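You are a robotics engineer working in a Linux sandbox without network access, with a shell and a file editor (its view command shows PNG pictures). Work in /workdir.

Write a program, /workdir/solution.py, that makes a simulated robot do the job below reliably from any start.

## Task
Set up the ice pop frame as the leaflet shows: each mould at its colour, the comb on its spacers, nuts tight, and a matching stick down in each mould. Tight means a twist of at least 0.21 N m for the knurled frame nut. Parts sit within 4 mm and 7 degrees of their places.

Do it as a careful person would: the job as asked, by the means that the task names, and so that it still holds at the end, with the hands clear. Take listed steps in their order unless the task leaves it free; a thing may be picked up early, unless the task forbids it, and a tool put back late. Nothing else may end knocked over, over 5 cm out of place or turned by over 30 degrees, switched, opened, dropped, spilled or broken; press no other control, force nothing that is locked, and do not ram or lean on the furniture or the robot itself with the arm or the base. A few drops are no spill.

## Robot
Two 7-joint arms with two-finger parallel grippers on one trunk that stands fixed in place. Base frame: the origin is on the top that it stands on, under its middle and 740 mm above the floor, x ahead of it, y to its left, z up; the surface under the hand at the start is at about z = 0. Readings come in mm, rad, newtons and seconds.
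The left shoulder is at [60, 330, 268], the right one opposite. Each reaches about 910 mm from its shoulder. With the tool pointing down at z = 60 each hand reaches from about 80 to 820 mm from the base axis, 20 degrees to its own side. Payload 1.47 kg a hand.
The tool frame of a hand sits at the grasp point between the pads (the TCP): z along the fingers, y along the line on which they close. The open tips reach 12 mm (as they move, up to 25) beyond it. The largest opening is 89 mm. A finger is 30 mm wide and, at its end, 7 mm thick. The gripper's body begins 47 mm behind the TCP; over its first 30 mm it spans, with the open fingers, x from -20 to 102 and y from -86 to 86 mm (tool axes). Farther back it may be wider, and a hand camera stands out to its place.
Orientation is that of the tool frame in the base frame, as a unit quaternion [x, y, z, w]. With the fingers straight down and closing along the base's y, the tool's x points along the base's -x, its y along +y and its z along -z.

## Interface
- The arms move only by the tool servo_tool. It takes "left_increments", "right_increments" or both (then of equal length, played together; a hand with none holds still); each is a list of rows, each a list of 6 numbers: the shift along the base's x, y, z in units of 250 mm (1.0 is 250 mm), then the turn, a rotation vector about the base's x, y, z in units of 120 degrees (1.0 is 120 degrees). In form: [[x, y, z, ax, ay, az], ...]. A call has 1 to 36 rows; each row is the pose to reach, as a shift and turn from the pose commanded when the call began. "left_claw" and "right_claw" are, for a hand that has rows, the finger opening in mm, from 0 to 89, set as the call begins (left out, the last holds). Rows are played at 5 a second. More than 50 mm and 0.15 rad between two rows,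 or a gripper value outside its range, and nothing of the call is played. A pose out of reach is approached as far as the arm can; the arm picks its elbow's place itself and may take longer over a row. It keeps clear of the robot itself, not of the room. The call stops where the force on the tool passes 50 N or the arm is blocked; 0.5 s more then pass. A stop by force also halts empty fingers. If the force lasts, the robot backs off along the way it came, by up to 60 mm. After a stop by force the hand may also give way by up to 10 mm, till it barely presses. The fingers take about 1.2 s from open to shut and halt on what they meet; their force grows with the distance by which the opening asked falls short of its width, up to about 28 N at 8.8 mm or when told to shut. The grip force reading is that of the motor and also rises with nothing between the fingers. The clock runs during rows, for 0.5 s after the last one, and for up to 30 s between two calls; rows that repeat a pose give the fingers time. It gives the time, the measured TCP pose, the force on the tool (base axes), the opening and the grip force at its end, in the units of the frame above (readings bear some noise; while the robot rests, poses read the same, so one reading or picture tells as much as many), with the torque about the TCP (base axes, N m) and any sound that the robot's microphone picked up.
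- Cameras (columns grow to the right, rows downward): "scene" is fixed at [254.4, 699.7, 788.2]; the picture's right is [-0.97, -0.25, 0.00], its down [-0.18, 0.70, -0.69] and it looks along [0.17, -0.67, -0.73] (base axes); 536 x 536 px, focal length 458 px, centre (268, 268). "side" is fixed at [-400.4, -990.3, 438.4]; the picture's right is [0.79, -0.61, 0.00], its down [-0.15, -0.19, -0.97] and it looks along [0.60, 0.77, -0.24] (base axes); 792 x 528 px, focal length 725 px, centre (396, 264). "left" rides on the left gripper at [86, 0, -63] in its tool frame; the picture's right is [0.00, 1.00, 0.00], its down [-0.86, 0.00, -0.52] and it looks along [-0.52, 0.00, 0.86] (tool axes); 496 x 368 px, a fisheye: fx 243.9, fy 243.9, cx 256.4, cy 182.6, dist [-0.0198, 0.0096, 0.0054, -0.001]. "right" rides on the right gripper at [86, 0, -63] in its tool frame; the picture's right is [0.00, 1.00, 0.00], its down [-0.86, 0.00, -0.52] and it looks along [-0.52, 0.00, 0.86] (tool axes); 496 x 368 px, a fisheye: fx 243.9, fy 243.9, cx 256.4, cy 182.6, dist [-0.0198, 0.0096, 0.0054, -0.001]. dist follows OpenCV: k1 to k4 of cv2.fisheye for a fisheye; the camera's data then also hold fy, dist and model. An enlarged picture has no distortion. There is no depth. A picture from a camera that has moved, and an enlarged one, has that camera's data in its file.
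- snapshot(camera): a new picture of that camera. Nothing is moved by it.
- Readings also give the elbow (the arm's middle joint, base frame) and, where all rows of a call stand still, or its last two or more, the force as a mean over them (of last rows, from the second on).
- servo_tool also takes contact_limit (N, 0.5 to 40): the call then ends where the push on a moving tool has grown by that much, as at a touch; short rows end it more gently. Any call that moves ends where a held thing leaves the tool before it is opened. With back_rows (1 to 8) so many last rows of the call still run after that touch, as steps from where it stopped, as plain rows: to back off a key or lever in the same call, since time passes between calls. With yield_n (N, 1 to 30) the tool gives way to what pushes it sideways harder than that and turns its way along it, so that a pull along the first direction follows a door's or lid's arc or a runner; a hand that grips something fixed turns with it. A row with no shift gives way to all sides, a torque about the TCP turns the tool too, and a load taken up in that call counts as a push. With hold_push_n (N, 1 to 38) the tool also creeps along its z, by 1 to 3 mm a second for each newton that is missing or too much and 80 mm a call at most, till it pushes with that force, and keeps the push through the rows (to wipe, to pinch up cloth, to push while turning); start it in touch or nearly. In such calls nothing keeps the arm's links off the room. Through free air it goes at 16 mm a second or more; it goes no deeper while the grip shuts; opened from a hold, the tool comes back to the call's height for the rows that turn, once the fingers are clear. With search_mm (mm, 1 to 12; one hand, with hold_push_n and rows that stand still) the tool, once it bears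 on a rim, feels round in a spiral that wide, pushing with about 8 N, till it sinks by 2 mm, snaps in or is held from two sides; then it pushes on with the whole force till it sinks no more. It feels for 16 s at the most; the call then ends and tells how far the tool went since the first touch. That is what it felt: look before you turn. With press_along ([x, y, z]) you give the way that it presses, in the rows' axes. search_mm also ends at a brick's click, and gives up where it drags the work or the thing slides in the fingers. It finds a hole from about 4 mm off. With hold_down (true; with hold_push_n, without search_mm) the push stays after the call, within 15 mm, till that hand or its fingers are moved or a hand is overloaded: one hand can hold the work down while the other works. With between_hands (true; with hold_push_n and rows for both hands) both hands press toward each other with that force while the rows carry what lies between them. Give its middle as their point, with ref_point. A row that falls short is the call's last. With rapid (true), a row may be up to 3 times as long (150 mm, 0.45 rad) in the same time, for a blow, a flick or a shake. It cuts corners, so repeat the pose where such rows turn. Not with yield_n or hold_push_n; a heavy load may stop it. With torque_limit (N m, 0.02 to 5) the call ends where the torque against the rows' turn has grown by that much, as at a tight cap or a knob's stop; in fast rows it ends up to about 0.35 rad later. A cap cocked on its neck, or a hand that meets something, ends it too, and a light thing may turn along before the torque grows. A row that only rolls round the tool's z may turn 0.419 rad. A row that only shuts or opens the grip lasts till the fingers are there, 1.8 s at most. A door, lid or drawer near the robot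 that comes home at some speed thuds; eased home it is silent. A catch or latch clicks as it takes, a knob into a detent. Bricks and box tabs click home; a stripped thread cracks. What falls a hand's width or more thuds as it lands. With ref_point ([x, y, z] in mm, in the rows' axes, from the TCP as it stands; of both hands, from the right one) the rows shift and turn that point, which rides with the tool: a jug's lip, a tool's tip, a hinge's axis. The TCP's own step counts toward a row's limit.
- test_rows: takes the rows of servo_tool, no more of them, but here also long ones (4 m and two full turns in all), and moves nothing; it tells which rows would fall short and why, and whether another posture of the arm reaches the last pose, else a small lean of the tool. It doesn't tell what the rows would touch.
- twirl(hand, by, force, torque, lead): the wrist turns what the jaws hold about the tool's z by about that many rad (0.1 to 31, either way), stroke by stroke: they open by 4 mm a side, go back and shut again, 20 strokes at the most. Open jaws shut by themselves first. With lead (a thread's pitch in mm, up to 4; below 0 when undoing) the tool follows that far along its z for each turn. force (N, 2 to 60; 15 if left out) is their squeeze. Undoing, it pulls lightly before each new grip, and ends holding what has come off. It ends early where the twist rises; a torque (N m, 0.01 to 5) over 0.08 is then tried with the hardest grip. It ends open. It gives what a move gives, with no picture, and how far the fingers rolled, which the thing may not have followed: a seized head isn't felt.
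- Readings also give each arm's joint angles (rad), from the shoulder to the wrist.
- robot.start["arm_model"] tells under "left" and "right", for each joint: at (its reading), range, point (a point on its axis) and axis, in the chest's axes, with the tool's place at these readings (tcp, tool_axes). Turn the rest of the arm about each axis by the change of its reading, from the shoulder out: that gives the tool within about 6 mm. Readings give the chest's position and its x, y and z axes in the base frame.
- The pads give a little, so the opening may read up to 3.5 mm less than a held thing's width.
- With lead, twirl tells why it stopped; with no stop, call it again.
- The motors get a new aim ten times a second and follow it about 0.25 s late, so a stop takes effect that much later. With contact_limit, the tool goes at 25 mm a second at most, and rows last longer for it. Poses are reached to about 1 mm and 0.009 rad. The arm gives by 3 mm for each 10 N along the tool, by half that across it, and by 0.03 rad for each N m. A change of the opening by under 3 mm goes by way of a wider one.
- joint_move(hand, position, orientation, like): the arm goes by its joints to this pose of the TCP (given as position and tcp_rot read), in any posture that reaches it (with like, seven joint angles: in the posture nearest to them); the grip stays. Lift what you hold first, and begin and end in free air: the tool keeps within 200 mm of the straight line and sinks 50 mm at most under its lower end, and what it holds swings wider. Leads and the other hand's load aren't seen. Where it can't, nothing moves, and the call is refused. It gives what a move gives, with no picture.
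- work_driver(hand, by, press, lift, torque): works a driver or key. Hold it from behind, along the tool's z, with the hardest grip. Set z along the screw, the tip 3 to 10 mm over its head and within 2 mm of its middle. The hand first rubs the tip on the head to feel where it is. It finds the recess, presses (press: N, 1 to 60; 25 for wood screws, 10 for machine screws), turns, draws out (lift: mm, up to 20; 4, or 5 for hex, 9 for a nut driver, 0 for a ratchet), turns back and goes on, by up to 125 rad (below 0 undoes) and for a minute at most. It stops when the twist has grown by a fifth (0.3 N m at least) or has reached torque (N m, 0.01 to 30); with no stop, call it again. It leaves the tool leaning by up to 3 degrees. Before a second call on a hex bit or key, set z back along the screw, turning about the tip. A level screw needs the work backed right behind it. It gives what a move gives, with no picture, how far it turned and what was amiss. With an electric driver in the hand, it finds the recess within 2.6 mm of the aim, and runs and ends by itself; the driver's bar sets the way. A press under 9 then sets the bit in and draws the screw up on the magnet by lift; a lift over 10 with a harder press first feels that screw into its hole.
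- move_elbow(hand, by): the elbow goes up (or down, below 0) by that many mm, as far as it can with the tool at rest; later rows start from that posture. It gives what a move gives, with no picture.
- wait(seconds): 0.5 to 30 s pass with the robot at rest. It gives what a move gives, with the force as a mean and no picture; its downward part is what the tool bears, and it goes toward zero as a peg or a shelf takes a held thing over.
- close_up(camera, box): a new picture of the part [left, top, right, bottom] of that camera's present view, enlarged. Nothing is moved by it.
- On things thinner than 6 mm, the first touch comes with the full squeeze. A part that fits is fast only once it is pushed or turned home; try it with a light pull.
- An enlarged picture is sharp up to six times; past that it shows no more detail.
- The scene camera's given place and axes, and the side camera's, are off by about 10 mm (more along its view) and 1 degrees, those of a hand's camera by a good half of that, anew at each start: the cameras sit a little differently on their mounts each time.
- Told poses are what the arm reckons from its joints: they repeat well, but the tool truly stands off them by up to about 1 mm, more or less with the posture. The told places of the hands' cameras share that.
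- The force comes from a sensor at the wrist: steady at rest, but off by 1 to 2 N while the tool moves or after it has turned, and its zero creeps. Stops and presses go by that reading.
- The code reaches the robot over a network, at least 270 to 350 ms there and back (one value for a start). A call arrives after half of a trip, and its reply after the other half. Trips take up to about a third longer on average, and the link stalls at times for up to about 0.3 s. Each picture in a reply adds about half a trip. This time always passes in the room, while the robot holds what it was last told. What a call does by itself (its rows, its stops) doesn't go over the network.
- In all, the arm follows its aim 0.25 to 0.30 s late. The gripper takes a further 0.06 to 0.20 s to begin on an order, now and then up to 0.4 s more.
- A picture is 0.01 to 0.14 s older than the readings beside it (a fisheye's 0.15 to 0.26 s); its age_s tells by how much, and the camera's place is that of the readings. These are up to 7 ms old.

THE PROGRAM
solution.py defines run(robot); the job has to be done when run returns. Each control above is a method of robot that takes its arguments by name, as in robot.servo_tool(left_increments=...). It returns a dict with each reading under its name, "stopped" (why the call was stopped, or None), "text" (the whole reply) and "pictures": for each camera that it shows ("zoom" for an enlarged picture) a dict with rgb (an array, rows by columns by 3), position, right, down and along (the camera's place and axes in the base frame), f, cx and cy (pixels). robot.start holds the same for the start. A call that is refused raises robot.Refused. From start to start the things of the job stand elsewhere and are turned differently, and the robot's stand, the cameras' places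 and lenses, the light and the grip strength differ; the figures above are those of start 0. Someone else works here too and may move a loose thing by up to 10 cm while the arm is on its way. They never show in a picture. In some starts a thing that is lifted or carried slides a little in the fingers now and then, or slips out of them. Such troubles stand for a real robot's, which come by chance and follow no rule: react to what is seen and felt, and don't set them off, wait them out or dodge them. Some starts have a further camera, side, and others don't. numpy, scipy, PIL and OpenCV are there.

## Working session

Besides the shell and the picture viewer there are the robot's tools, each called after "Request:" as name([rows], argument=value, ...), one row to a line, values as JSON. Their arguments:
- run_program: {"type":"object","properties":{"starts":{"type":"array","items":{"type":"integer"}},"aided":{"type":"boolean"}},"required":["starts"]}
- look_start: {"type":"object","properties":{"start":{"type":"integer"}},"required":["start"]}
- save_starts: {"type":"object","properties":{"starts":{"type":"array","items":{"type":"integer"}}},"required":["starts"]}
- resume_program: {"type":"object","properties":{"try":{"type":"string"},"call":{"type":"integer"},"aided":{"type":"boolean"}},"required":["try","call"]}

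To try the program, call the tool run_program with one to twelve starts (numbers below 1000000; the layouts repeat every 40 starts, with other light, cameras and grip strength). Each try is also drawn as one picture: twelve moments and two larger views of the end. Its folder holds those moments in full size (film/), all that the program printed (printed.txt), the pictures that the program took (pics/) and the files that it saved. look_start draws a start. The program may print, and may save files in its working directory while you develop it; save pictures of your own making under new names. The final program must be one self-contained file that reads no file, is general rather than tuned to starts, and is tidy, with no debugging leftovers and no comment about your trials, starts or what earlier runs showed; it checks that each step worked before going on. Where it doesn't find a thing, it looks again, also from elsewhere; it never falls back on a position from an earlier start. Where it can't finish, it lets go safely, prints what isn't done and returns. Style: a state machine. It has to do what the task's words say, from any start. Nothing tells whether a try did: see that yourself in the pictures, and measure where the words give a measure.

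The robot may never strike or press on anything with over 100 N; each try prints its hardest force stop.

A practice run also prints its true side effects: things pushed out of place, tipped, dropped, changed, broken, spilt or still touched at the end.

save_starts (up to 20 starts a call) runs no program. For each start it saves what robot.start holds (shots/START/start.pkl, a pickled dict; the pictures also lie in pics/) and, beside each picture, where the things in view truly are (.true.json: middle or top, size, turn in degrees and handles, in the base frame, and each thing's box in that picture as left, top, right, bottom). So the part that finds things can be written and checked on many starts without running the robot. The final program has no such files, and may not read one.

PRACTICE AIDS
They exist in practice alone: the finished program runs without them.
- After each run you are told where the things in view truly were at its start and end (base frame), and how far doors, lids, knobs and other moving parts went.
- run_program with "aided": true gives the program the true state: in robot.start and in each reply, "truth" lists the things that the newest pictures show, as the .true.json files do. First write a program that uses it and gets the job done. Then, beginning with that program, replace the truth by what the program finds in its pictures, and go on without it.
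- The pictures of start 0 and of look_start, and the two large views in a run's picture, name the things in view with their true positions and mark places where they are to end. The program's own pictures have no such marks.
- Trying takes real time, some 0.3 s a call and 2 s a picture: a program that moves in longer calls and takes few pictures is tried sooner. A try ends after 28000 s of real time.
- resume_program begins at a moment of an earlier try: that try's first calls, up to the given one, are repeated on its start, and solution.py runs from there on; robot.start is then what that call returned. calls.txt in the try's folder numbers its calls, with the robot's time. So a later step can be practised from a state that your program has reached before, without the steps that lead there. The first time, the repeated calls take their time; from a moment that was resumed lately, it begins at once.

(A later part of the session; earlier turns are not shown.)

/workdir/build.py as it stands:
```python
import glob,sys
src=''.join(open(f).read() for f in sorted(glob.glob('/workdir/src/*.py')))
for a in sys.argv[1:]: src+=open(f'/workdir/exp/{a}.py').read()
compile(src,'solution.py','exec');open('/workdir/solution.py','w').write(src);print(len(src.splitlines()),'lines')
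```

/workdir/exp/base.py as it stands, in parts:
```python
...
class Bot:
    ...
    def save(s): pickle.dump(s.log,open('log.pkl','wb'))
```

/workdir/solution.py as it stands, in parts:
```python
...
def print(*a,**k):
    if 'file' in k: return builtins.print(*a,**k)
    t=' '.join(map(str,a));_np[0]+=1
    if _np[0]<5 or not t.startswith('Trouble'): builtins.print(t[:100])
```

```bash
cd /workdir && cp -r src bak/src15 && python3 build.py && python3 -m pyflakes solution.py 2>&1 | head; sed -n 1,32p solution.py; tail -5 solution.py; grep -n "open(\|pickle\|imwrite\|truth\|\.save(" solution.py; grep -n "print(" solution.py; ls runs | sed 's/.*start//' | sort -n | uniq | tail -3; md5sum solution.py
```

```text
2477 lines
python3.13: No module named pyflakes
"""Sets up the ice pop frame in the leaflet's order: moulds, spacers, comb, nuts, sticks.

Every thing is found by fitting its shape to pictures from the hand cameras. Lengths are in mm,
angles in rad, and a pose is a 4 x 4 matrix in the base frame unless its name says otherwise.
"""
import contextlib
import functools
import itertools

import cv2
import numpy as np
from scipy import fft, ndimage
from scipy.spatial import ConvexHull, distance
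from scipy.spatial.transform import Rotation

DEG = np.pi / 180
X, Y, Z = np.eye(3)
HANDS = ("left", "right")


# ---------------------------------------------------------------- geometry

def norm(v):
    return np.sqrt(np.sum(np.square(v), axis=-1))


def unit(v):
    return v / np.maximum(norm(v), 1e-9)[..., None]


def inverse(pose):
    return np.linalg.inv(pose)
        print("Not done:", ", ".join(str(seat) for seat in self.cell.seats if not seat.done) or "the whole job")


def run(robot):
    Job(robot).run()
1283:        def is_open(a, b):
1296:                if not is_open(chain[-1], target):
1303:                    skip = next((k for k in range(len(rest) - 1, 0, -1) if is_open(knots[-1], rest[k])), 0)
2232:                print(f"Trouble in '{state.__name__}': {trouble}")
2236:                print(f"Error in '{state.__name__}': {error!r}")
2396:            print(f"The {seat} binds, and is turned back.")
2462:        print("The frame is set up.")
2473:        print("Not done:", ", ".join(str(seat) for seat in self.cell.seats if not seat.done) or "the whole job")
467
473
485
6e652bfba88e63f8870f30fc5cde4016  solution.py
```

Request:
run_program(starts=[490,491,492,493,494,495,496,497,498,499,500,501])

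```text
start 490: the program ran to its end; ended at 1175 s after 519 calls; force stops 0; side effects: none; picture: runs/053_start490/film.png
truly, at the start (base frame, mm): ice pop frame middle [327.0, -20.0, 65.0], turned -96.0 degrees; orange pop mould middle [355.0, 429.0, 13.0], turned 104.0 degrees; pink pop mould middle [317.0, 225.0, 50.0], turned -90.0 degrees; green pop mould middle [263.0, 460.0, 13.0], turned -83.0 degrees; orange pop mould middle [317.0, 285.0, 50.0], turned -90.0 degrees; green pop mould middle [403.0, 225.0, 50.0], turned -90.0 degrees; pink pop mould middle [415.0, 484.0, 42.0], turned -136.0 degrees; orange pop stick middle [333.0, -385.0, 62.0], turned -103.0 degrees; pink pop stick middle [403.0, -353.0, 62.0], turned -103.0 degrees; green pop stick middle [392.0, -399.0, 62.0], turned -103.0 degrees; orange pop stick middle [414.0, -306.0, 62.0], turned -103.0 degrees; green pop stick middle [356.0, -292.0, 62.0], turned -103.0 degrees; pink pop stick middle [345.0, -339.0, 62.0], turned -103.0 degrees; stick comb middle [114.0, -71.0, 6.0], turned 86.0 degrees; spacer middle [232.0, 272.0, 11.0], turned -172.0 degrees; spacer middle [183.0, -183.0, 11.0], turned -39.0 degrees
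truly, at the end (base frame, mm): ice pop frame middle [326.0, -20.0, 65.0], turned -96.0 degrees; orange pop mould middle [340.0, 99.0, 52.0], turned -96.0 degrees; pink pop mould middle [315.0, -140.0, 52.0], turned -96.0 degrees; green pop mould middle [330.0, 5.0, 52.0], turned -96.0 degrees; orange pop mould middle [325.0, -45.0, 52.0], turned -96.0 degrees; green pop mould middle [320.0, -92.0, 52.0], turned -96.0 degrees; pink pop mould middle [335.0, 51.0, 52.0], turned -96.0 degrees; orange pop stick middle [325.0, -44.0, 96.0], turned -96.0 degrees; pink pop stick middle [315.0, -139.0, 96.0], turned -96.0 degrees; green pop stick middle [320.0, -92.0, 96.0], turned -96.0 degrees; orange pop stick middle [339.0, 100.0, 96.0], turned -96.0 degrees; green pop stick middle [330.0, 3.0, 96.0], turned -96.0 degrees; pink pop stick middle [334.0, 51.0, 96.0], turned -96.0 degrees; stick comb middle [328.0, -20.0, 108.0], turned -96.0 degrees; spacer middle [345.0, 149.0, 91.0], turned 167.0 degrees; spacer middle [310.0, -190.0, 91.0], turned -18.0 degrees
Trouble in 'carry': the yellow nut slipped out of the fingers
The frame is set up.

start 491: the program ran to its end; ended at 1022 s after 457 calls; force stops 0; side effects: none; picture: runs/053_start491/film.png
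truly, at the start (base frame, mm): ice pop frame middle [348.0, 64.0, 65.0], turned -90.0 degrees; orange pop mould middle [415.0, 393.0, 50.0], turned -73.0 degrees; pink pop mould middle [351.0, 311.0, 50.0], turned -73.0 degrees; green pop mould middle [315.0, 425.0, 50.0], turned -73.0 degrees; orange pop mould middle [333.0, 368.0, 50.0], turned -73.0 degrees; green pop mould middle [466.0, 160.0, 42.0], turned 177.0 degrees; pink pop mould middle [397.0, 451.0, 50.0], turned -73.0 degrees; orange pop stick middle [321.0, -318.0, 62.0], turned -95.0 degrees; pink pop stick middle [385.0, -276.0, 62.0], turned -95.0 degrees; green pop stick middle [381.0, -324.0, 62.0], turned -95.0 degrees; orange pop stick middle [389.0, -228.0, 62.0], turned -95.0 degrees; green pop stick middle [330.0, -223.0, 62.0], turned -95.0 degrees; pink pop stick middle [325.0, -271.0, 62.0], turned -95.0 degrees; stick comb middle [254.0, 59.0, 6.0], turned -91.0 degrees; spacer middle [235.0, 275.0, 11.0], turned -177.0 degrees; spacer middle [188.0, -154.0, 11.0], turned -73.0 degrees
truly, at the end (base frame, mm): ice pop frame middle [348.0, 64.0, 65.0], turned -90.0 degrees; orange pop mould middle [350.0, 183.0, 52.0], turned -90.0 degrees; pink pop mould middle [349.0, -56.0, 52.0], turned -90.0 degrees; green pop mould middle [349.0, 88.0, 52.0], turned -90.0 degrees; orange pop mould middle [349.0, 39.0, 52.0], turned -90.0 degrees; green pop mould middle [349.0, -9.0, 52.0], turned 90.0 degrees; pink pop mould middle [350.0, 135.0, 52.0], turned -90.0 degrees; orange pop stick middle [349.0, 40.0, 96.0], turned -90.0 degrees; pink pop stick middle [349.0, -56.0, 96.0], turned -90.0 degrees; green pop stick middle [349.0, -9.0, 96.0], turned -90.0 degrees; orange pop stick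 middle [350.0, 184.0, 96.0], turned -90.0 degrees; green pop stick middle [349.0, 88.0, 96.0], turned -90.0 degrees; pink pop stick middle [349.0, 136.0, 96.0], turned -90.0 degrees; stick comb middle [349.0, 64.0, 108.0], turned -90.0 degrees; spacer middle [349.0, 234.0, 91.0], turned 180.0 degrees; spacer middle [349.0, -106.0, 91.0], turned -92.0 degrees
The frame is set up.

start 492: the program ran to its end; ended at 1051 s after 476 calls; force stops 0; side effects: none; picture: runs/053_start492/film.png
truly, at the start (base frame, mm): ice pop frame middle [378.0, -40.0, 65.0], turned -90.0 degrees; orange pop mould middle [572.0, 181.0, 42.0], turned 126.0 degrees; pink pop mould middle [306.0, 169.0, 44.0], turned 145.0 degrees; green pop mould middle [341.0, 428.0, 13.0], turned 50.0 degrees; orange pop mould middle [303.0, 284.0, 50.0], turned -92.0 degrees; green pop mould middle [473.0, 170.0, 42.0], turned 132.0 degrees; pink pop mould middle [483.0, 337.0, 42.0], turned 25.0 degrees; orange pop stick middle [349.0, -376.0, 62.0], turned -97.0 degrees; pink pop stick middle [415.0, -335.0, 62.0], turned -97.0 degrees; green pop stick middle [409.0, -383.0, 62.0], turned -97.0 degrees; orange pop stick middle [421.0, -288.0, 62.0], turned -97.0 degrees; green pop stick middle [361.0, -280.0, 62.0], turned -97.0 degrees; pink pop stick middle [355.0, -328.0, 62.0], turned -97.0 degrees; stick comb middle [260.0, -36.0, 6.0], turned -90.0 degrees; spacer middle [106.0, 51.0, 11.0], turned 14.0 degrees; spacer middle [107.0, -231.0, 11.0], turned 87.0 degrees
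truly, at the end (base frame, mm): ice pop frame middle [377.0, -40.0, 65.0], turned -89.0 degrees; orange pop mould middle [377.0, -63.0, 52.0], turned 91.0 degrees; pink pop mould middle [379.0, -160.0, 52.0], turned 91.0 degrees; green pop mould middle [378.0, -15.0, 52.0], turned -89.0 degrees; orange pop mould middle [376.0, 80.0, 52.0], turned -89.0 degrees; green pop mould middle [379.0, -111.0, 52.0], turned 91.0 degrees; pink pop mould middle [378.0, 32.0, 52.0], turned 91.0 degrees; orange pop stick middle [379.0, -65.0, 96.0], turned -90.0 degrees; pink pop stick middle [380.0, -160.0, 96.0], turned -89.0 degrees; green pop stick middle [380.0, -113.0, 96.0], turned -89.0 degrees; orange pop stick middle [377.0, 79.0, 96.0], turned -89.0 degrees; green pop stick middle [378.0, -17.0, 96.0], turned -89.0 degrees; pink pop stick middle [378.0, 31.0, 96.0], turned -89.0 degrees; stick comb middle [378.0, -41.0, 108.0], turned -89.0 degrees; spacer middle [376.0, 130.0, 91.0], turned 47.0 degrees; spacer middle [380.0, -211.0, 91.0], turned 121.0 degrees
Trouble in 'grip': the fingers met something on the way to the blue comb
The frame is set up.

start 493: the program ran to its end; ended at 931 s after 415 calls; force stops 0; side effects: none; picture: runs/053_start493/film.png
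truly, at the start (base frame, mm): ice pop frame middle [365.0, 163.0, 65.0], turned -86.0 degrees; orange pop mould middle [523.0, 480.0, 42.0], turned -134.0 degrees; pink pop mould middle [317.0, 425.0, 50.0], turned -90.0 degrees; green pop mould middle [317.0, 545.0, 50.0], turned -90.0 degrees; orange pop mould middle [317.0, 485.0, 50.0], turned -90.0 degrees; green pop mould middle [386.0, 396.0, 50.0], turned -87.0 degrees; pink pop mould middle [571.0, 578.0, 42.0], turned 23.0 degrees; orange pop stick middle [431.0, -210.0, 62.0], turned -57.0 degrees; pink pop stick middle [456.0, -138.0, 62.0], turned -57.0 degrees; green pop stick middle [481.0, -178.0, 62.0], turned -57.0 degrees; orange pop stick middle [430.0, -97.0, 62.0], turned -57.0 degrees; green pop stick middle [379.0, -130.0, 62.0], turned -57.0 degrees; pink pop stick middle [405.0, -170.0, 62.0], turned -57.0 degrees; stick comb middle [237.0, 135.0, 6.0], turned -87.0 degrees; spacer middle [173.0, 279.0, 11.0], turned -104.0 degrees; spacer middle [118.0, -34.0, 11.0], turned -103.0 degrees
truly, at the end (base frame, mm): ice pop frame middle [365.0, 163.0, 65.0], turned -86.0 degrees; orange pop mould middle [368.0, 138.0, 52.0], turned -86.0 degrees; pink pop mould middle [376.0, 43.0, 52.0], turned -86.0 degrees; green pop mould middle [364.0, 186.0, 52.0], turned -86.0 degrees; orange pop mould middle [357.0, 282.0, 52.0], turned -86.0 degrees; green pop mould middle [372.0, 91.0, 52.0], turned -85.0 degrees; pink pop mould middle [361.0, 235.0, 52.0], turned 94.0 degrees; orange pop stick middle [368.0, 139.0, 96.0], turned -86.0 degrees; pink pop stick middle [361.0, 234.0, 96.0], turned -86.0 degrees; green pop stick middle [372.0, 90.0, 96.0], turned -86.0 degrees; orange pop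 stick middle [358.0, 282.0, 96.0], turned -86.0 degrees; green pop stick middle [365.0, 186.0, 96.0], turned -86.0 degrees; pink pop stick middle [375.0, 43.0, 96.0], turned -86.0 degrees; stick comb middle [366.0, 163.0, 108.0], turned -86.0 degrees; spacer middle [353.0, 332.0, 91.0], turned -143.0 degrees; spacer middle [379.0, -7.0, 91.0], turned -149.0 degrees
The frame is set up.

start 494: the program ran to its end; ended at 1141 s after 496 calls; force stops 0; side effects: none; picture: runs/053_start494/film.png
truly, at the start (base frame, mm): ice pop frame middle [244.0, -16.0, 65.0], turned -92.0 degrees; orange pop mould middle [303.0, 285.0, 50.0], turned -90.0 degrees; pink pop mould middle [217.0, 225.0, 50.0], turned -90.0 degrees; green pop mould middle [284.0, 443.0, 42.0], turned -36.0 degrees; orange pop mould middle [217.0, 285.0, 50.0], turned -90.0 degrees; green pop mould middle [388.0, 202.0, 42.0], turned 67.0 degrees; pink pop mould middle [476.0, 268.0, 42.0], turned -29.0 degrees; orange pop stick middle [188.0, -399.0, 62.0], turned -122.0 degrees; pink pop stick middle [264.0, -391.0, 62.0], turned -122.0 degrees; green pop stick middle [238.0, -431.0, 62.0], turned -122.0 degrees; orange pop stick middle [289.0, -350.0, 62.0], turned -122.0 degrees; green pop stick middle [239.0, -318.0, 62.0], turned -122.0 degrees; pink pop stick middle [213.0, -359.0, 62.0], turned -122.0 degrees; stick comb middle [126.0, -23.0, 6.0], turned -88.0 degrees; spacer middle [-37.0, 161.0, 11.0], turned -46.0 degrees; spacer middle [7.0, -100.0, 11.0], turned -112.0 degrees
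truly, at the end (base frame, mm): ice pop frame middle [243.0, -16.0, 65.0], turned -92.0 degrees; orange pop mould middle [249.0, 104.0, 52.0], turned -92.0 degrees; pink pop mould middle [240.0, -136.0, 52.0], turned -92.0 degrees; green pop mould middle [245.0, 7.0, 52.0], turned -92.0 degrees; orange pop mould middle [243.0, -40.0, 52.0], turned -92.0 degrees; green pop mould middle [241.0, -89.0, 52.0], turned 88.0 degrees; pink pop mould middle [247.0, 55.0, 52.0], turned -92.0 degrees; orange pop stick middle [244.0, -40.0, 96.0], turned -92.0 degrees; pink pop stick middle [240.0, -136.0, 96.0], turned -92.0 degrees; green pop stick middle [243.0, -88.0, 96.0], turned -92.0 degrees; orange pop stick middle [249.0, 104.0, 96.0], turned -92.0 degrees; green pop stick middle [245.0, 8.0, 96.0], turned -92.0 degrees; pink pop stick middle [247.0, 56.0, 96.0], turned -92.0 degrees; stick comb middle [245.0, -16.0, 108.0], turned -92.0 degrees; spacer middle [251.0, 153.0, 91.0], turned -1.0 degrees; spacer middle [238.0, -187.0, 91.0], turned -133.0 degrees
Trouble in 'approach': the yellow nut isn't where it was
The frame is set up.

start 495: the program ran to its end; ended at 1068 s after 452 calls; force stops 0; side effects: none; picture: runs/053_start495/film.png
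truly, at the start (base frame, mm): ice pop frame middle [276.0, -77.0, 65.0], turned -87.0 degrees; orange pop mould middle [273.0, 224.0, 50.0], turned -92.0 degrees; pink pop mould middle [185.0, 166.0, 50.0], turned -92.0 degrees; green pop mould middle [292.0, 415.0, 42.0], turned -81.0 degrees; orange pop mould middle [187.0, 226.0, 50.0], turned -92.0 degrees; green pop mould middle [271.0, 164.0, 50.0], turned -92.0 degrees; pink pop mould middle [361.0, 221.0, 42.0], turned -56.0 degrees; orange pop stick middle [232.0, -449.0, 62.0], turned -107.0 degrees; pink pop stick middle [303.0, -421.0, 62.0], turned -107.0 degrees; green pop stick middle [289.0, -467.0, 62.0], turned -107.0 degrees; orange pop stick middle [317.0, -375.0, 62.0], turned -107.0 degrees; green pop stick middle [260.0, -357.0, 62.0], turned -107.0 degrees; pink pop stick middle [246.0, -403.0, 62.0], turned -107.0 degrees; stick comb middle [158.0, -76.0, 6.0], turned -85.0 degrees; spacer middle [-21.0, 89.0, 11.0], turned -106.0 degrees; spacer middle [149.0, -319.0, 11.0], turned 63.0 degrees
truly, at the end (base frame, mm): ice pop frame middle [276.0, -76.0, 65.0], turned -87.0 degrees; orange pop mould middle [278.0, -100.0, 52.0], turned -87.0 degrees; pink pop mould middle [283.0, -196.0, 52.0], turned -87.0 degrees; green pop mould middle [276.0, -53.0, 52.0], turned -87.0 degrees; orange pop mould middle [271.0, 44.0, 52.0], turned -87.0 degrees; green pop mould middle [280.0, -148.0, 52.0], turned -87.0 degrees; pink pop mould middle [273.0, -4.0, 52.0], turned -87.0 degrees; orange pop stick middle [278.0, -100.0, 96.0], turned -87.0 degrees; pink pop stick middle [284.0, -196.0, 96.0], turned -87.0 degrees; green pop stick middle [281.0, -149.0, 96.0], turned -87.0 degrees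; orange pop stick middle [271.0, 43.0, 96.0], turned -87.0 degrees; green pop stick middle [276.0, -53.0, 96.0], turned -87.0 degrees; pink pop stick middle [274.0, -5.0, 96.0], turned -87.0 degrees; stick comb middle [277.0, -76.0, 108.0], turned -87.0 degrees; spacer middle [269.0, 94.0, 91.0], turned -32.0 degrees; spacer middle [285.0, -246.0, 91.0], turned 48.0 degrees
The frame is set up.

start 496: the program ran to its end; ended at 1068 s after 480 calls; force stops 0; side effects: none; picture: runs/053_start496/film.png
truly, at the start (base frame, mm): ice pop frame middle [354.0, -30.0, 65.0], turned -90.0 degrees; orange pop mould middle [543.0, 253.0, 42.0], turned 149.0 degrees; pink pop mould middle [317.0, 225.0, 50.0], turned -90.0 degrees; green pop mould middle [366.0, 431.0, 25.0], turned 1.0 degrees; orange pop mould middle [317.0, 285.0, 50.0], turned -90.0 degrees; green pop mould middle [467.0, 163.0, 42.0], turned -92.0 degrees; pink pop mould middle [479.0, 392.0, 42.0], turned -75.0 degrees; orange pop stick middle [374.0, -384.0, 62.0], turned -84.0 degrees; pink pop stick middle [429.0, -330.0, 62.0], turned -84.0 degrees; green pop stick middle [434.0, -378.0, 62.0], turned -84.0 degrees; orange pop stick middle [424.0, -283.0, 62.0], turned -84.0 degrees; green pop stick middle [364.0, -289.0, 62.0], turned -84.0 degrees; pink pop stick middle [369.0, -337.0, 62.0], turned -84.0 degrees; stick comb middle [254.0, -106.0, 6.0], turned 95.0 degrees; spacer middle [239.0, 151.0, 11.0], turned 126.0 degrees; spacer middle [150.0, -214.0, 11.0], turned -104.0 degrees
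truly, at the end (base frame, mm): ice pop frame middle [354.0, -30.0, 65.0], turned -90.0 degrees; orange pop mould middle [354.0, -55.0, 52.0], turned 90.0 degrees; pink pop mould middle [356.0, -150.0, 52.0], turned -90.0 degrees; green pop mould middle [354.0, -6.0, 52.0], turned 90.0 degrees; orange pop mould middle [355.0, 90.0, 52.0], turned -90.0 degrees; green pop mould middle [355.0, -103.0, 52.0], turned -90.0 degrees; pink pop mould middle [355.0, 41.0, 52.0], turned -90.0 degrees; orange pop stick middle [355.0, -55.0, 96.0], turned -90.0 degrees; pink pop stick middle [355.0, 42.0, 96.0], turned -90.0 degrees; green pop stick middle [356.0, -102.0, 96.0], turned -90.0 degrees; orange pop stick middle [355.0, 90.0, 96.0], turned -90.0 degrees; green pop stick middle [355.0, -6.0, 96.0], turned -90.0 degrees; pink pop stick middle [356.0, -150.0, 96.0], turned -90.0 degrees; stick comb middle [355.0, -30.0, 108.0], turned -90.0 degrees; spacer middle [355.0, 140.0, 91.0], turned 141.0 degrees; spacer middle [355.0, -200.0, 91.0], turned -75.0 degrees
The frame is set up.

start 497: the program ran to its end; ended at 965 s after 415 calls; force stops 0; side effects: none; picture: runs/053_start497/film.png
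truly, at the start (base frame, mm): ice pop frame middle [401.0, 61.0, 65.0], turned -86.0 degrees; orange pop mould middle [403.0, 385.0, 50.0], turned -90.0 degrees; pink pop mould middle [317.0, 325.0, 50.0], turned -90.0 degrees; green pop mould middle [288.0, 528.0, 42.0], turned -163.0 degrees; orange pop mould middle [317.0, 385.0, 50.0], turned -90.0 degrees; green pop mould middle [403.0, 325.0, 50.0], turned -90.0 degrees; pink pop mould middle [495.0, 487.0, 42.0], turned -128.0 degrees; orange pop stick middle [407.0, -294.0, 62.0], turned -83.0 degrees; pink pop stick middle [461.0, -240.0, 62.0], turned -83.0 degrees; green pop stick middle [466.0, -287.0, 62.0], turned -83.0 degrees; orange pop stick middle [455.0, -192.0, 62.0], turned -83.0 degrees; green pop stick middle [396.0, -199.0, 62.0], turned -83.0 degrees; pink pop stick middle [401.0, -247.0, 62.0], turned -83.0 degrees; stick comb middle [192.0, 36.0, 6.0], turned -82.0 degrees; spacer middle [255.0, 264.0, 11.0], turned -34.0 degrees; spacer middle [264.0, -114.0, 11.0], turned -163.0 degrees
truly, at the end (base frame, mm): ice pop frame middle [401.0, 61.0, 65.0], turned -86.0 degrees; orange pop mould middle [403.0, 37.0, 52.0], turned -86.0 degrees; pink pop mould middle [410.0, -59.0, 52.0], turned -86.0 degrees; green pop mould middle [400.0, 84.0, 52.0], turned 94.0 degrees; orange pop mould middle [394.0, 180.0, 52.0], turned -86.0 degrees; green pop mould middle [407.0, -12.0, 52.0], turned -86.0 degrees; pink pop mould middle [396.0, 132.0, 52.0], turned -86.0 degrees; orange pop stick middle [404.0, 38.0, 96.0], turned -86.0 degrees; pink pop stick middle [397.0, 134.0, 96.0], turned -86.0 degrees; green pop stick middle [406.0, -10.0, 96.0], turned -86.0 degrees; orange pop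 stick middle [394.0, 181.0, 96.0], turned -86.0 degrees; green pop stick middle [400.0, 86.0, 96.0], turned -86.0 degrees; pink pop stick middle [410.0, -58.0, 96.0], turned -86.0 degrees; stick comb middle [402.0, 62.0, 108.0], turned -86.0 degrees; spacer middle [391.0, 230.0, 91.0], turned -5.0 degrees; spacer middle [414.0, -109.0, 91.0], turned -151.0 degrees
The frame is set up.

start 498: the program ran to its end; ended at 940 s after 414 calls; force stops 0; side effects: none; picture: runs/053_start498/film.png
truly, at the start (base frame, mm): ice pop frame middle [402.0, -33.0, 65.0], turned -79.0 degrees; orange pop mould middle [495.0, 307.0, 42.0], turned 56.0 degrees; pink pop mould middle [317.0, 225.0, 50.0], turned -90.0 degrees; green pop mould middle [368.0, 445.0, 42.0], turned -155.0 degrees; orange pop mould middle [286.0, 310.0, 50.0], turned 120.0 degrees; green pop mould middle [403.0, 225.0, 50.0], turned -90.0 degrees; pink pop mould middle [586.0, 294.0, 42.0], turned -153.0 degrees; orange pop stick middle [374.0, -431.0, 62.0], turned -73.0 degrees; pink pop stick middle [417.0, -367.0, 62.0], turned -73.0 degrees; green pop stick middle [432.0, -413.0, 62.0], turned -73.0 degrees; orange pop stick middle [403.0, -321.0, 62.0], turned -73.0 degrees; green pop stick middle [346.0, -339.0, 62.0], turned -73.0 degrees; pink pop stick middle [360.0, -385.0, 62.0], turned -73.0 degrees; stick comb middle [267.0, -23.0, 6.0], turned -86.0 degrees; spacer middle [176.0, 128.0, 11.0], turned -76.0 degrees; spacer middle [184.0, -222.0, 11.0], turned -12.0 degrees
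truly, at the end (base frame, mm): ice pop frame middle [402.0, -33.0, 65.0], turned -79.0 degrees; orange pop mould middle [407.0, -57.0, 52.0], turned 101.0 degrees; pink pop mould middle [425.0, -151.0, 52.0], turned -79.0 degrees; green pop mould middle [398.0, -10.0, 52.0], turned -79.0 degrees; orange pop mould middle [380.0, 85.0, 52.0], turned 102.0 degrees; green pop mould middle [416.0, -104.0, 52.0], turned -79.0 degrees; pink pop mould middle [389.0, 38.0, 52.0], turned -79.0 degrees; orange pop stick middle [407.0, -57.0, 96.0], turned -79.0 degrees; pink pop stick middle [389.0, 37.0, 96.0], turned -79.0 degrees; green pop stick middle [417.0, -104.0, 96.0], turned -79.0 degrees; orange pop stick middle [380.0, 84.0, 96.0], turned -79.0 degrees; green pop stick middle [399.0, -10.0, 96.0], turned -80.0 degrees; pink pop stick middle [426.0, -151.0, 96.0], turned -79.0 degrees; stick comb middle [403.0, -33.0, 108.0], turned -79.0 degrees; spacer middle [371.0, 134.0, 91.0], turned -46.0 degrees; spacer middle [435.0, -200.0, 91.0], turned 25.0 degrees
The frame is set up.

start 499: the program ran to its end; ended at 954 s after 432 calls; force stops 0; side effects: none; picture: runs/053_start499/film.png
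truly, at the start (base frame, mm): ice pop frame middle [332.0, -18.0, 65.0], turned -91.0 degrees; orange pop mould middle [592.0, 318.0, 42.0], turned -89.0 degrees; pink pop mould middle [317.0, 225.0, 50.0], turned -90.0 degrees; green pop mould middle [280.0, 437.0, 42.0], turned -101.0 degrees; orange pop mould middle [317.0, 285.0, 50.0], turned -90.0 degrees; green pop mould middle [403.0, 225.0, 50.0], turned -90.0 degrees; pink pop mould middle [348.0, 449.0, 13.0], turned 111.0 degrees; orange pop stick middle [328.0, -358.0, 62.0], turned -100.0 degrees; pink pop stick middle [395.0, -322.0, 62.0], turned -100.0 degrees; green pop stick middle [387.0, -369.0, 62.0], turned -100.0 degrees; orange pop stick middle [404.0, -275.0, 62.0], turned -100.0 degrees; green pop stick middle [345.0, -264.0, 62.0], turned -100.0 degrees; pink pop stick middle [336.0, -311.0, 62.0], turned -100.0 degrees; stick comb middle [224.0, -19.0, 6.0], turned -84.0 degrees; spacer middle [123.0, 105.0, 11.0], turned 51.0 degrees; spacer middle [153.0, -235.0, 11.0], turned 169.0 degrees
truly, at the end (base frame, mm): ice pop frame middle [332.0, -18.0, 65.0], turned -91.0 degrees; orange pop mould middle [335.0, 103.0, 52.0], turned -91.0 degrees; pink pop mould middle [331.0, -137.0, 52.0], turned -91.0 degrees; green pop mould middle [334.0, 6.0, 52.0], turned -91.0 degrees; orange pop mould middle [333.0, -41.0, 52.0], turned -91.0 degrees; green pop mould middle [332.0, -90.0, 52.0], turned -91.0 degrees; pink pop mould middle [335.0, 54.0, 52.0], turned -91.0 degrees; orange pop stick middle [332.0, -41.0, 96.0], turned -91.0 degrees; pink pop stick middle [331.0, -137.0, 96.0], turned -91.0 degrees; green pop stick middle [331.0, -89.0, 96.0], turned -91.0 degrees; orange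 pop stick middle [335.0, 103.0, 96.0], turned -91.0 degrees; green pop stick middle [334.0, 7.0, 96.0], turned -91.0 degrees; pink pop stick middle [334.0, 55.0, 96.0], turned -91.0 degrees; stick comb middle [333.0, -17.0, 108.0], turned -91.0 degrees; spacer middle [336.0, 153.0, 91.0], turned 104.0 degrees; spacer middle [330.0, -188.0, 91.0], turned -166.0 degrees
The frame is set up.

start 500: the program ran to its end; ended at 1076 s after 457 calls; force stops 0; side effects: none; picture: runs/053_start500/film.png
truly, at the start (base frame, mm): ice pop frame middle [392.0, 84.0, 65.0], turned -84.0 degrees; orange pop mould middle [403.0, 385.0, 50.0], turned -90.0 degrees; pink pop mould middle [317.0, 325.0, 50.0], turned -90.0 degrees; green pop mould middle [255.0, 557.0, 42.0], turned -5.0 degrees; orange pop mould middle [317.0, 385.0, 50.0], turned -90.0 degrees; green pop mould middle [533.0, 286.0, 42.0], turned 50.0 degrees; pink pop mould middle [416.0, 536.0, 42.0], turned -83.0 degrees; orange pop stick middle [220.0, -295.0, 62.0], turned -91.0 degrees; pink pop stick middle [281.0, -248.0, 62.0], turned -91.0 degrees; green pop stick middle [280.0, -296.0, 62.0], turned -91.0 degrees; orange pop stick middle [282.0, -200.0, 62.0], turned -91.0 degrees; green pop stick middle [222.0, -199.0, 62.0], turned -91.0 degrees; pink pop stick middle [221.0, -247.0, 62.0], turned -91.0 degrees; stick comb middle [257.0, 36.0, 6.0], turned -79.0 degrees; spacer middle [168.0, 223.0, 11.0], turned 4.0 degrees; spacer middle [158.0, -74.0, 11.0], turned 82.0 degrees
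truly, at the end (base frame, mm): ice pop frame middle [392.0, 84.0, 65.0], turned -84.0 degrees; orange pop mould middle [395.0, 60.0, 52.0], turned -84.0 degrees; pink pop mould middle [404.0, -36.0, 52.0], turned -84.0 degrees; green pop mould middle [390.0, 107.0, 52.0], turned -84.0 degrees; orange pop mould middle [381.0, 203.0, 52.0], turned -84.0 degrees; green pop mould middle [400.0, 12.0, 52.0], turned 96.0 degrees; pink pop mould middle [386.0, 155.0, 52.0], turned -84.0 degrees; orange pop stick middle [395.0, 60.0, 96.0], turned -84.0 degrees; pink pop stick middle [405.0, -36.0, 96.0], turned -84.0 degrees; green pop stick middle [400.0, 13.0, 96.0], turned -84.0 degrees; orange pop stick middle [381.0, 203.0, 96.0], turned -84.0 degrees; green pop stick middle [391.0, 108.0, 96.0], turned -84.0 degrees; pink pop stick middle [386.0, 155.0, 96.0], turned -84.0 degrees; stick comb middle [393.0, 84.0, 108.0], turned -84.0 degrees; spacer middle [376.0, 253.0, 91.0], turned -39.0 degrees; spacer middle [410.0, -86.0, 91.0], turned 34.0 degrees
The frame is set up.

start 501: the program ran to its end; ended at 1031 s after 443 calls; force stops 0; side effects: none; picture: runs/053_start501/film.png
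truly, at the start (base frame, mm): ice pop frame middle [402.0, 115.0, 65.0], turned -144.0 degrees; orange pop mould middle [686.0, 301.0, 42.0], turned -42.0 degrees; pink pop mould middle [516.0, 353.0, 50.0], turned -134.0 degrees; green pop mould middle [700.0, 502.0, 42.0], turned -18.0 degrees; orange pop mould middle [557.0, 396.0, 50.0], turned -134.0 degrees; green pop mould middle [578.0, 294.0, 50.0], turned -134.0 degrees; pink pop mould middle [765.0, 423.0, 42.0], turned -76.0 degrees; orange pop stick middle [139.0, -121.0, 62.0], turned -154.0 degrees; pink pop stick middle [209.0, -154.0, 62.0], turned -154.0 degrees; green pop stick middle [166.0, -175.0, 62.0], turned -154.0 degrees; orange pop stick middle [252.0, -133.0, 62.0], turned -154.0 degrees; green pop stick middle [226.0, -79.0, 62.0], turned -154.0 degrees; pink pop stick middle [183.0, -100.0, 62.0], turned -154.0 degrees; stick comb middle [284.0, 263.0, 6.0], turned 71.0 degrees; spacer middle [409.0, 429.0, 11.0], turned -18.0 degrees; spacer middle [79.0, 153.0, 11.0], turned -48.0 degrees
truly, at the end (base frame, mm): ice pop frame middle [402.0, 115.0, 65.0], turned -144.0 degrees; orange pop mould middle [501.0, 184.0, 52.0], turned 36.0 degrees; pink pop mould middle [306.0, 44.0, 52.0], turned -145.0 degrees; green pop mould middle [423.0, 128.0, 52.0], turned 36.0 degrees; orange pop mould middle [383.0, 100.0, 52.0], turned -144.0 degrees; green pop mould middle [345.0, 72.0, 52.0], turned -144.0 degrees; pink pop mould middle [462.0, 156.0, 52.0], turned -145.0 degrees; orange pop stick middle [383.0, 101.0, 96.0], turned 35.0 degrees; pink pop stick middle [304.0, 44.0, 96.0], turned -144.0 degrees; green pop stick middle [344.0, 72.0, 96.0], turned -144.0 degrees; orange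 pop stick middle [499.0, 184.0, 96.0], turned -144.0 degrees; green pop stick middle [422.0, 128.0, 96.0], turned -144.0 degrees; pink pop stick middle [460.0, 156.0, 96.0], turned -144.0 degrees; stick comb middle [402.0, 114.0, 108.0], turned -144.0 degrees; spacer middle [541.0, 213.0, 91.0], turned -30.0 degrees; spacer middle [265.0, 15.0, 91.0], turned -11.0 degrees
Trouble in 'feel': the orange stick doesn't go into its seat
The frame is set up.
```

```bash
cd /workdir && cp solution.py bak/final_053.py; cat endm.py; grep -h twirl runs/053_start490/calls.txt | cut -c1-200; ls runs/053_start490; python3 endm.py 053; python3 -c "
from PIL import Image; print(Image.open('v/a.png').size)"
```

```text
# endm.py NNN: the last hand-camera view of every try of a run in which the labels show best
import sys,glob,cv2,numpy as np
from PIL import Image,ImageDraw
ds=sorted(glob.glob(f'runs/{sys.argv[1]}_start*'));W=520
M=Image.new('RGB',(4*W,((len(ds)+3)//4)*400))
for k,d in enumerate(ds):
    fs=sorted(glob.glob(d+'/pics/*_zoom.png'),key=lambda f:int(f.split('/')[-1].split('_')[0]))[-3:]
    def sc(f):
        h=cv2.cvtColor(cv2.imread(f),cv2.COLOR_BGR2HSV);return ((h[...,1]>60)&(h[...,0]>50)&(h[...,0]<88)&(h[...,2]>50)).sum()
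    im=Image.open(max(fs,key=sc)).convert('RGB').resize((W,W),Image.LANCZOS).crop((0,0,W,400));ImageDraw.Draw(im).text((5,5),d[5:],fill=(255,0,0))
    M.paste(im,(k%4*W,k//4*400))
M.save('v/a.png')
290 552.1 s twirl
301 642.5 s twirl
381 854.0 s twirl
392 934.2 s twirl
403 985.7 s twirl
calls.txt
film
film.png
pics
printed.txt
solution.py
(2080, 1200)
```

View /workdir/v/a.png

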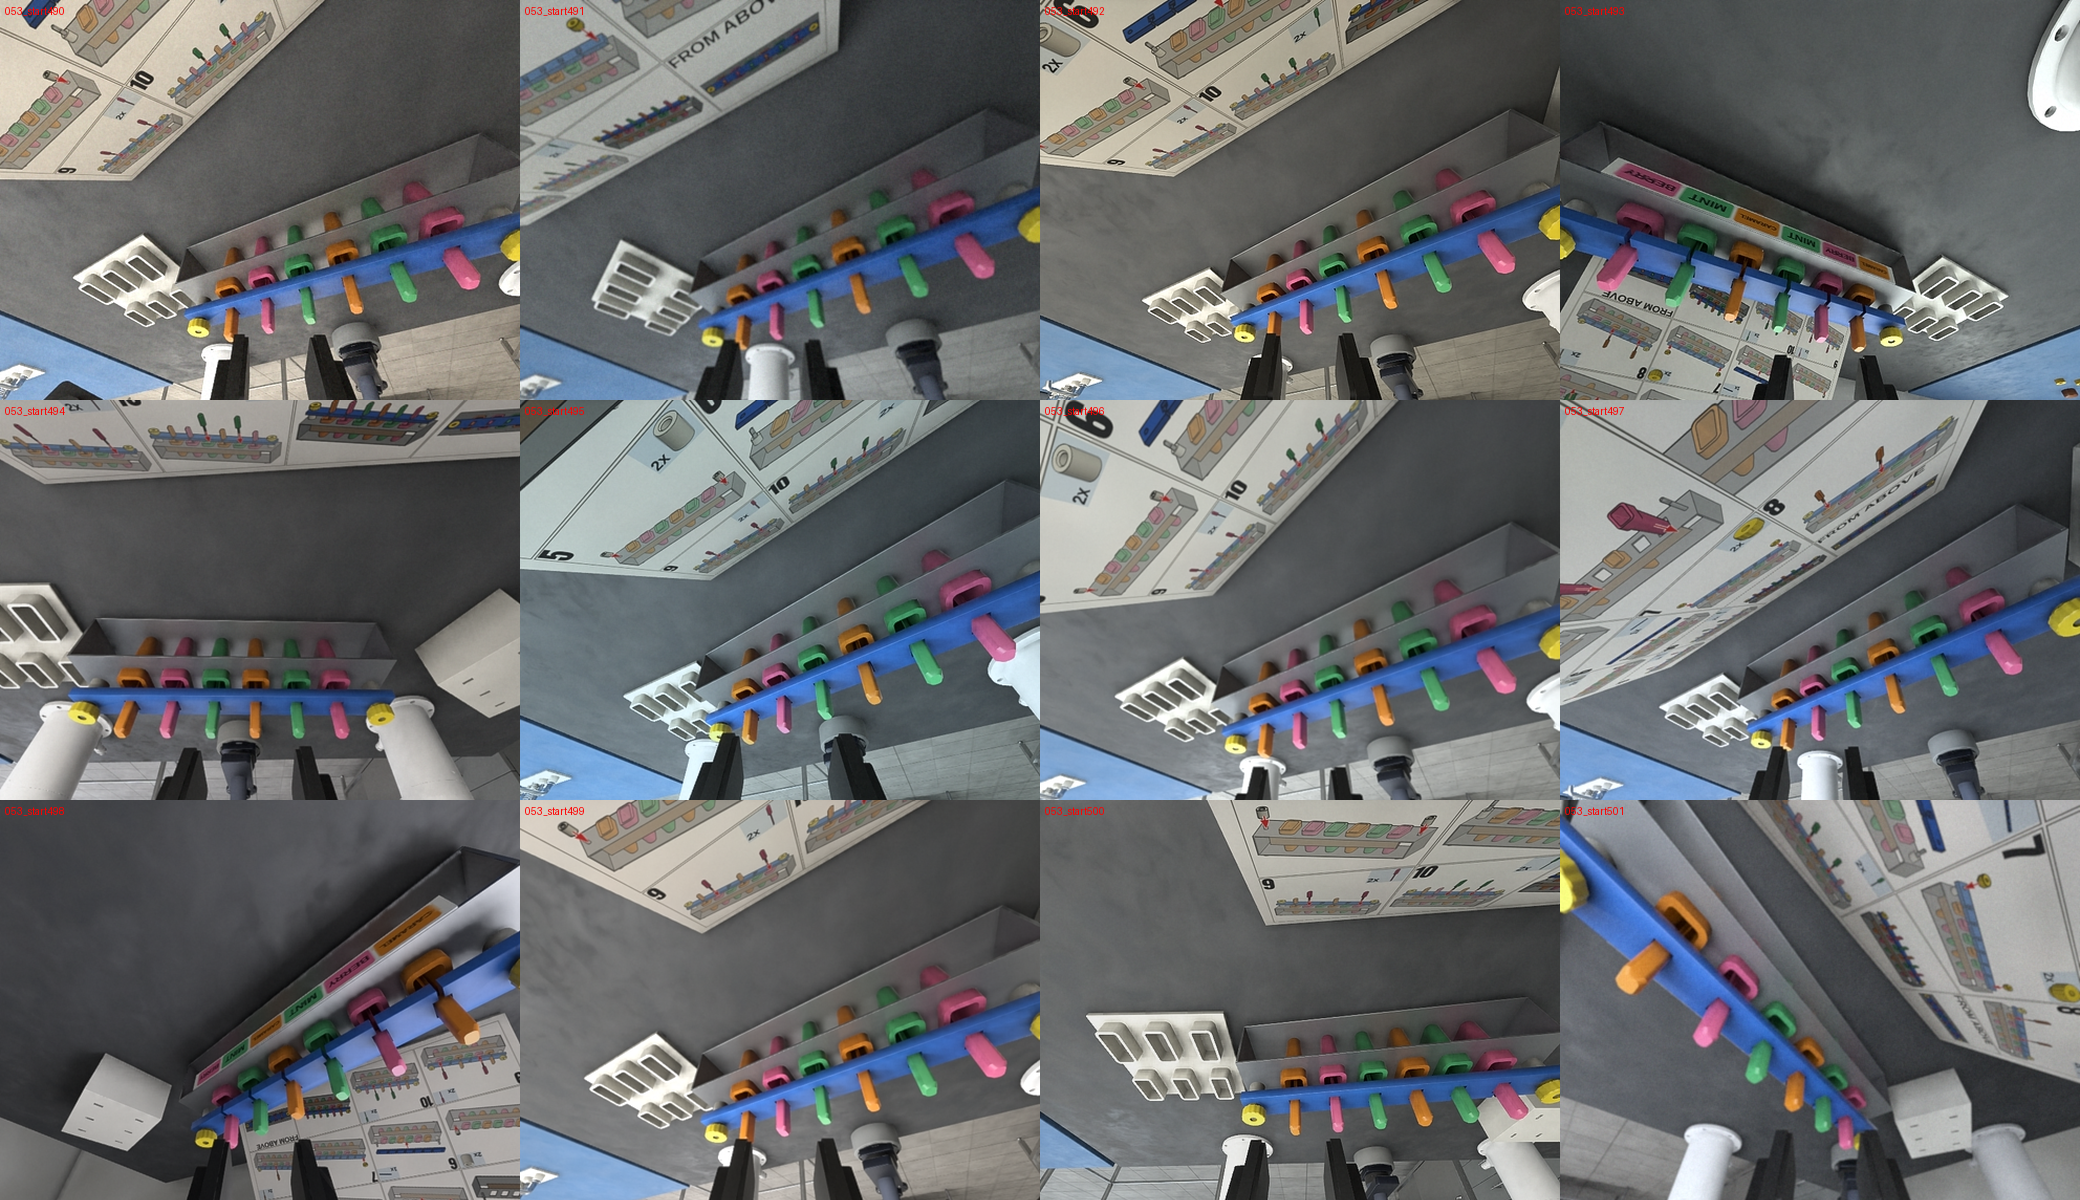

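```bash
cd /workdir && grep -c twirl runs/053_*/calls.txt | tr '\n' ' '; echo; sed -n '372,410p' runs/053_start490/calls.txt | tr '\n' ';'; echo; echo; grep -n -B14 -A6 " wait" runs/053_start501/calls.txt | cut -d- -f2- | tr '\n' ';'; echo; echo; grep -B8 -A6 " wait" runs/053_start492/calls.txt | tr '\n' ';'
```

```text
runs/053_start490/calls.txt:5 runs/053_start491/calls.txt:4 runs/053_start492/calls.txt:4 runs/053_start493/calls.txt:4 runs/053_start494/calls.txt:4 runs/053_start495/calls.txt:4 runs/053_start496/calls.txt:4 runs/053_start497/calls.txt:4 runs/053_start498/calls.txt:5 runs/053_start499/calls.txt:4 runs/053_start500/calls.txt:4 runs/053_start501/calls.txt:4 
372 776.6 s servo_tool;373 778.1 s servo_tool;374 779.8 s servo_tool;375 780.1 s close_up;376 781.2 s test_rows;377 786.5 s servo_tool;378 786.8 s test_rows;379 787.1 s close_up;380 790.0 s servo_tool;381 854.0 s twirl;382 855.2 s servo_tool;383 856.7 s servo_tool;384 857.0 s close_up;385 858.1 s test_rows;386 863.8 s servo_tool;387 864.1 s test_rows;388 865.8 s servo_tool;389 866.1 s test_rows;390 866.5 s close_up;391 869.3 s servo_tool;392 934.2 s twirl;393 936.0 s servo_tool;394 938.3 s servo_tool;395 938.6 s close_up;396 939.7 s test_rows;397 945.3 s servo_tool;398 945.7 s test_rows;399 947.4 s servo_tool;400 947.7 s test_rows;401 948.1 s close_up;402 951.0 s servo_tool;403 985.7 s twirl;404 987.3 s servo_tool;405 988.8 s servo_tool;406 989.1 s close_up;407 989.9 s test_rows;408 993.6 s servo_tool;409 994.1 s test_rows;410 996.8 s servo_tool;

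325 818.1 s close_up;326 821.7 s servo_tool;327 823.4 s servo_tool;328 823.8 s test_rows;329 828.3 s servo_tool;330 828.7 s test_rows;331 832.4 s servo_tool;332 832.8 s test_rows;333 833.1 s close_up;334 833.7 s close_up;335 839.5 s servo_tool;336 841.8 s servo_tool;337 849.2 s servo_tool;338 857.3 s servo_tool;339:339 859.7 s wait;340 860.0 s test_rows;341 864.5 s servo_tool;342 866.1 s servo_tool;343 866.4 s close_up;344 867.1 s test_rows;345 872.8 s servo_tool;

233 395.2 s servo_tool;234 395.5 s close_up;235 396.1 s test_rows;236 398.7 s servo_tool;237 400.2 s servo_tool;238 400.5 s test_rows;239 400.8 s close_up;240 403.6 s servo_tool;241 405.9 s wait;242 408.7 s servo_tool;243 409.0 s test_rows;244 411.1 s servo_tool;245 411.3 s close_up;246 411.9 s test_rows;247 414.5 s servo_tool;
```

```bash
cd /workdir && python3 - <<'EOF'
from PIL import Image,ImageDraw
import glob
def near(run,n):
    fs=sorted(glob.glob(f'runs/{run}/pics/*_zoom.png'),key=lambda f:abs(int(f.split('/')[-1].split('_')[0])-n));return fs[0]
L=[near('053_start501',333),near('053_start501',334),near('053_start501',343),near('053_start492',230),near('053_start492',234),near('053_start492',239)]
M=Image.new('RGB',(1500,1000))
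for k,f in enumerate(L):
    im=Image.open(f).convert('RGB').resize((500,500));ImageDraw.Draw(im).text((5,5),f[5:],fill=(255,0,0));M.paste(im,(k%3*500,k//3*500))
M.save('v/a.png')
EOF
ls runs/053_start501/pics | awk -F_ '$1>=333 && $1<=340' | tr '\n' ' '; ls runs/053_start492/pics | awk -F_ '$1>=238 && $1<=242' | tr '\n' ' '
```

```text
333_zoom.json 333_zoom.png 339_zoom.json 339_zoom.png 241_zoom.json 241_zoom.png 
```

View /workdir/v/a.png

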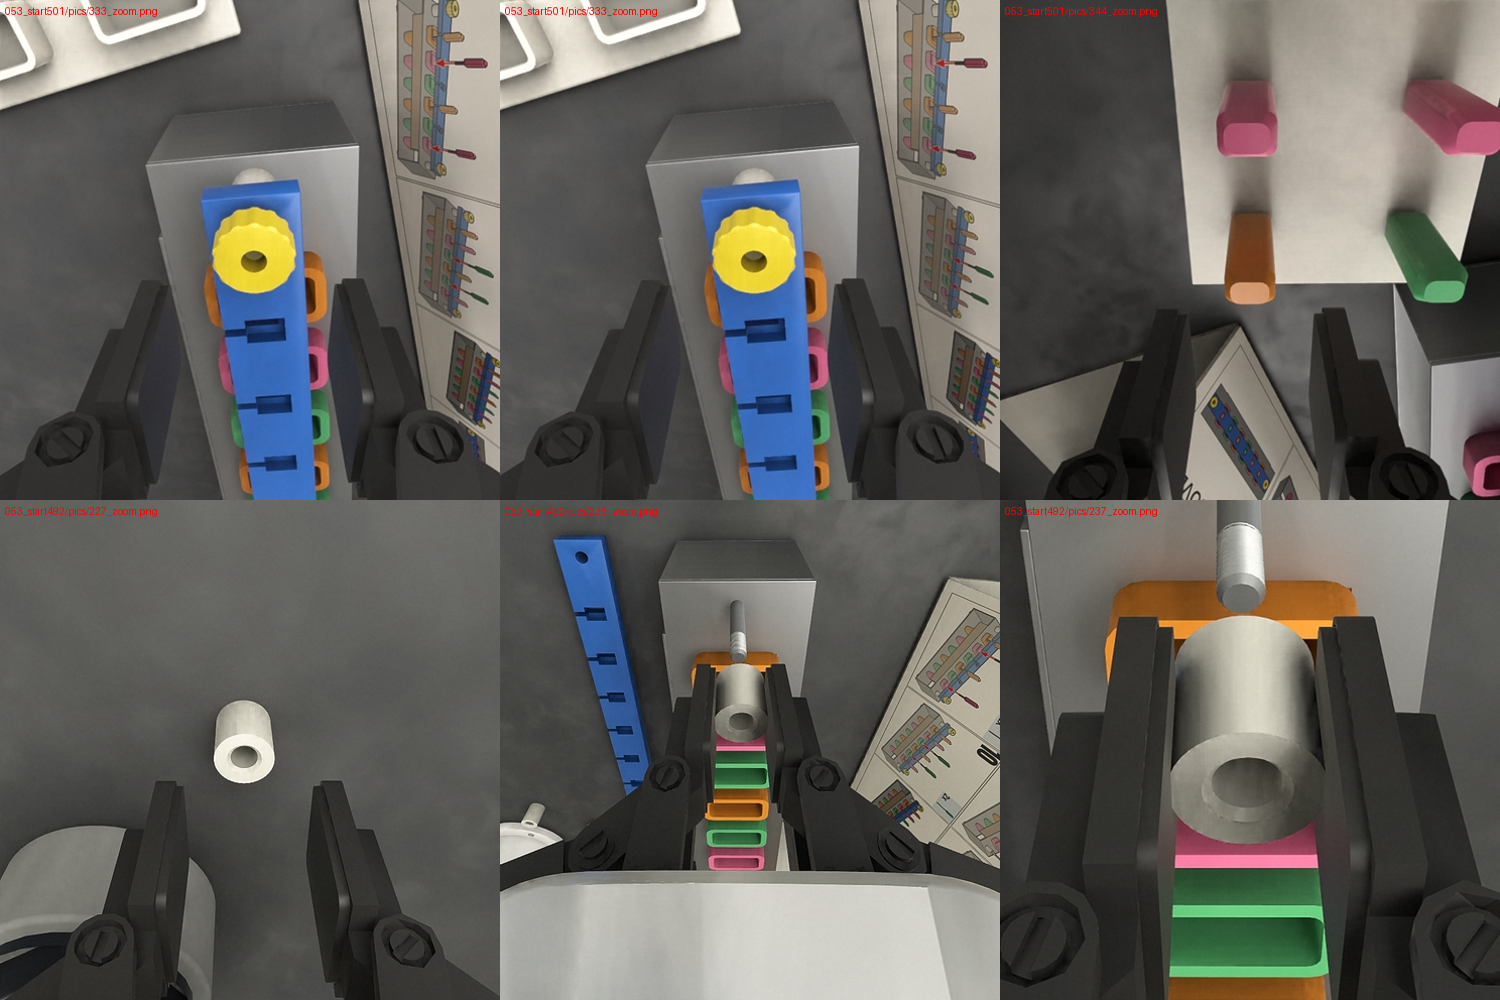

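```bash
cd /workdir && cat > pic.py <<'EOF'
# pic.py size cols run:n ...
from PIL import Image,ImageDraw
import glob,sys
def of(run,n):
    fs=sorted(glob.glob(f'runs/{run}/pics/*_zoom.png'),key=lambda f:int(f.split('/')[-1].split('_')[0]))
    ns=[int(l.split()[0]) for l in open(f'runs/{run}/calls.txt') if 'close_up' in l];return fs[ns.index(int(n))]
S,C=int(sys.argv[1]),int(sys.argv[2]);A=sys.argv[3:]
M=Image.new('RGB',(S*C,S*((len(A)+C-1)//C)))
for k,a in enumerate(A):
    im=Image.open(of(*a.split(':'))).convert('RGB').resize((S,S));ImageDraw.Draw(im).text((5,5),a,fill=(255,0,0));M.paste(im,(k%C*S,k//C*S))
M.save('v/a.png')
EOF
python3 pic.py 450 3 053_start501:333 053_start501:334 053_start501:343 053_start492:234 053_start492:239 053_start492:245
```

```text
(no output)
```

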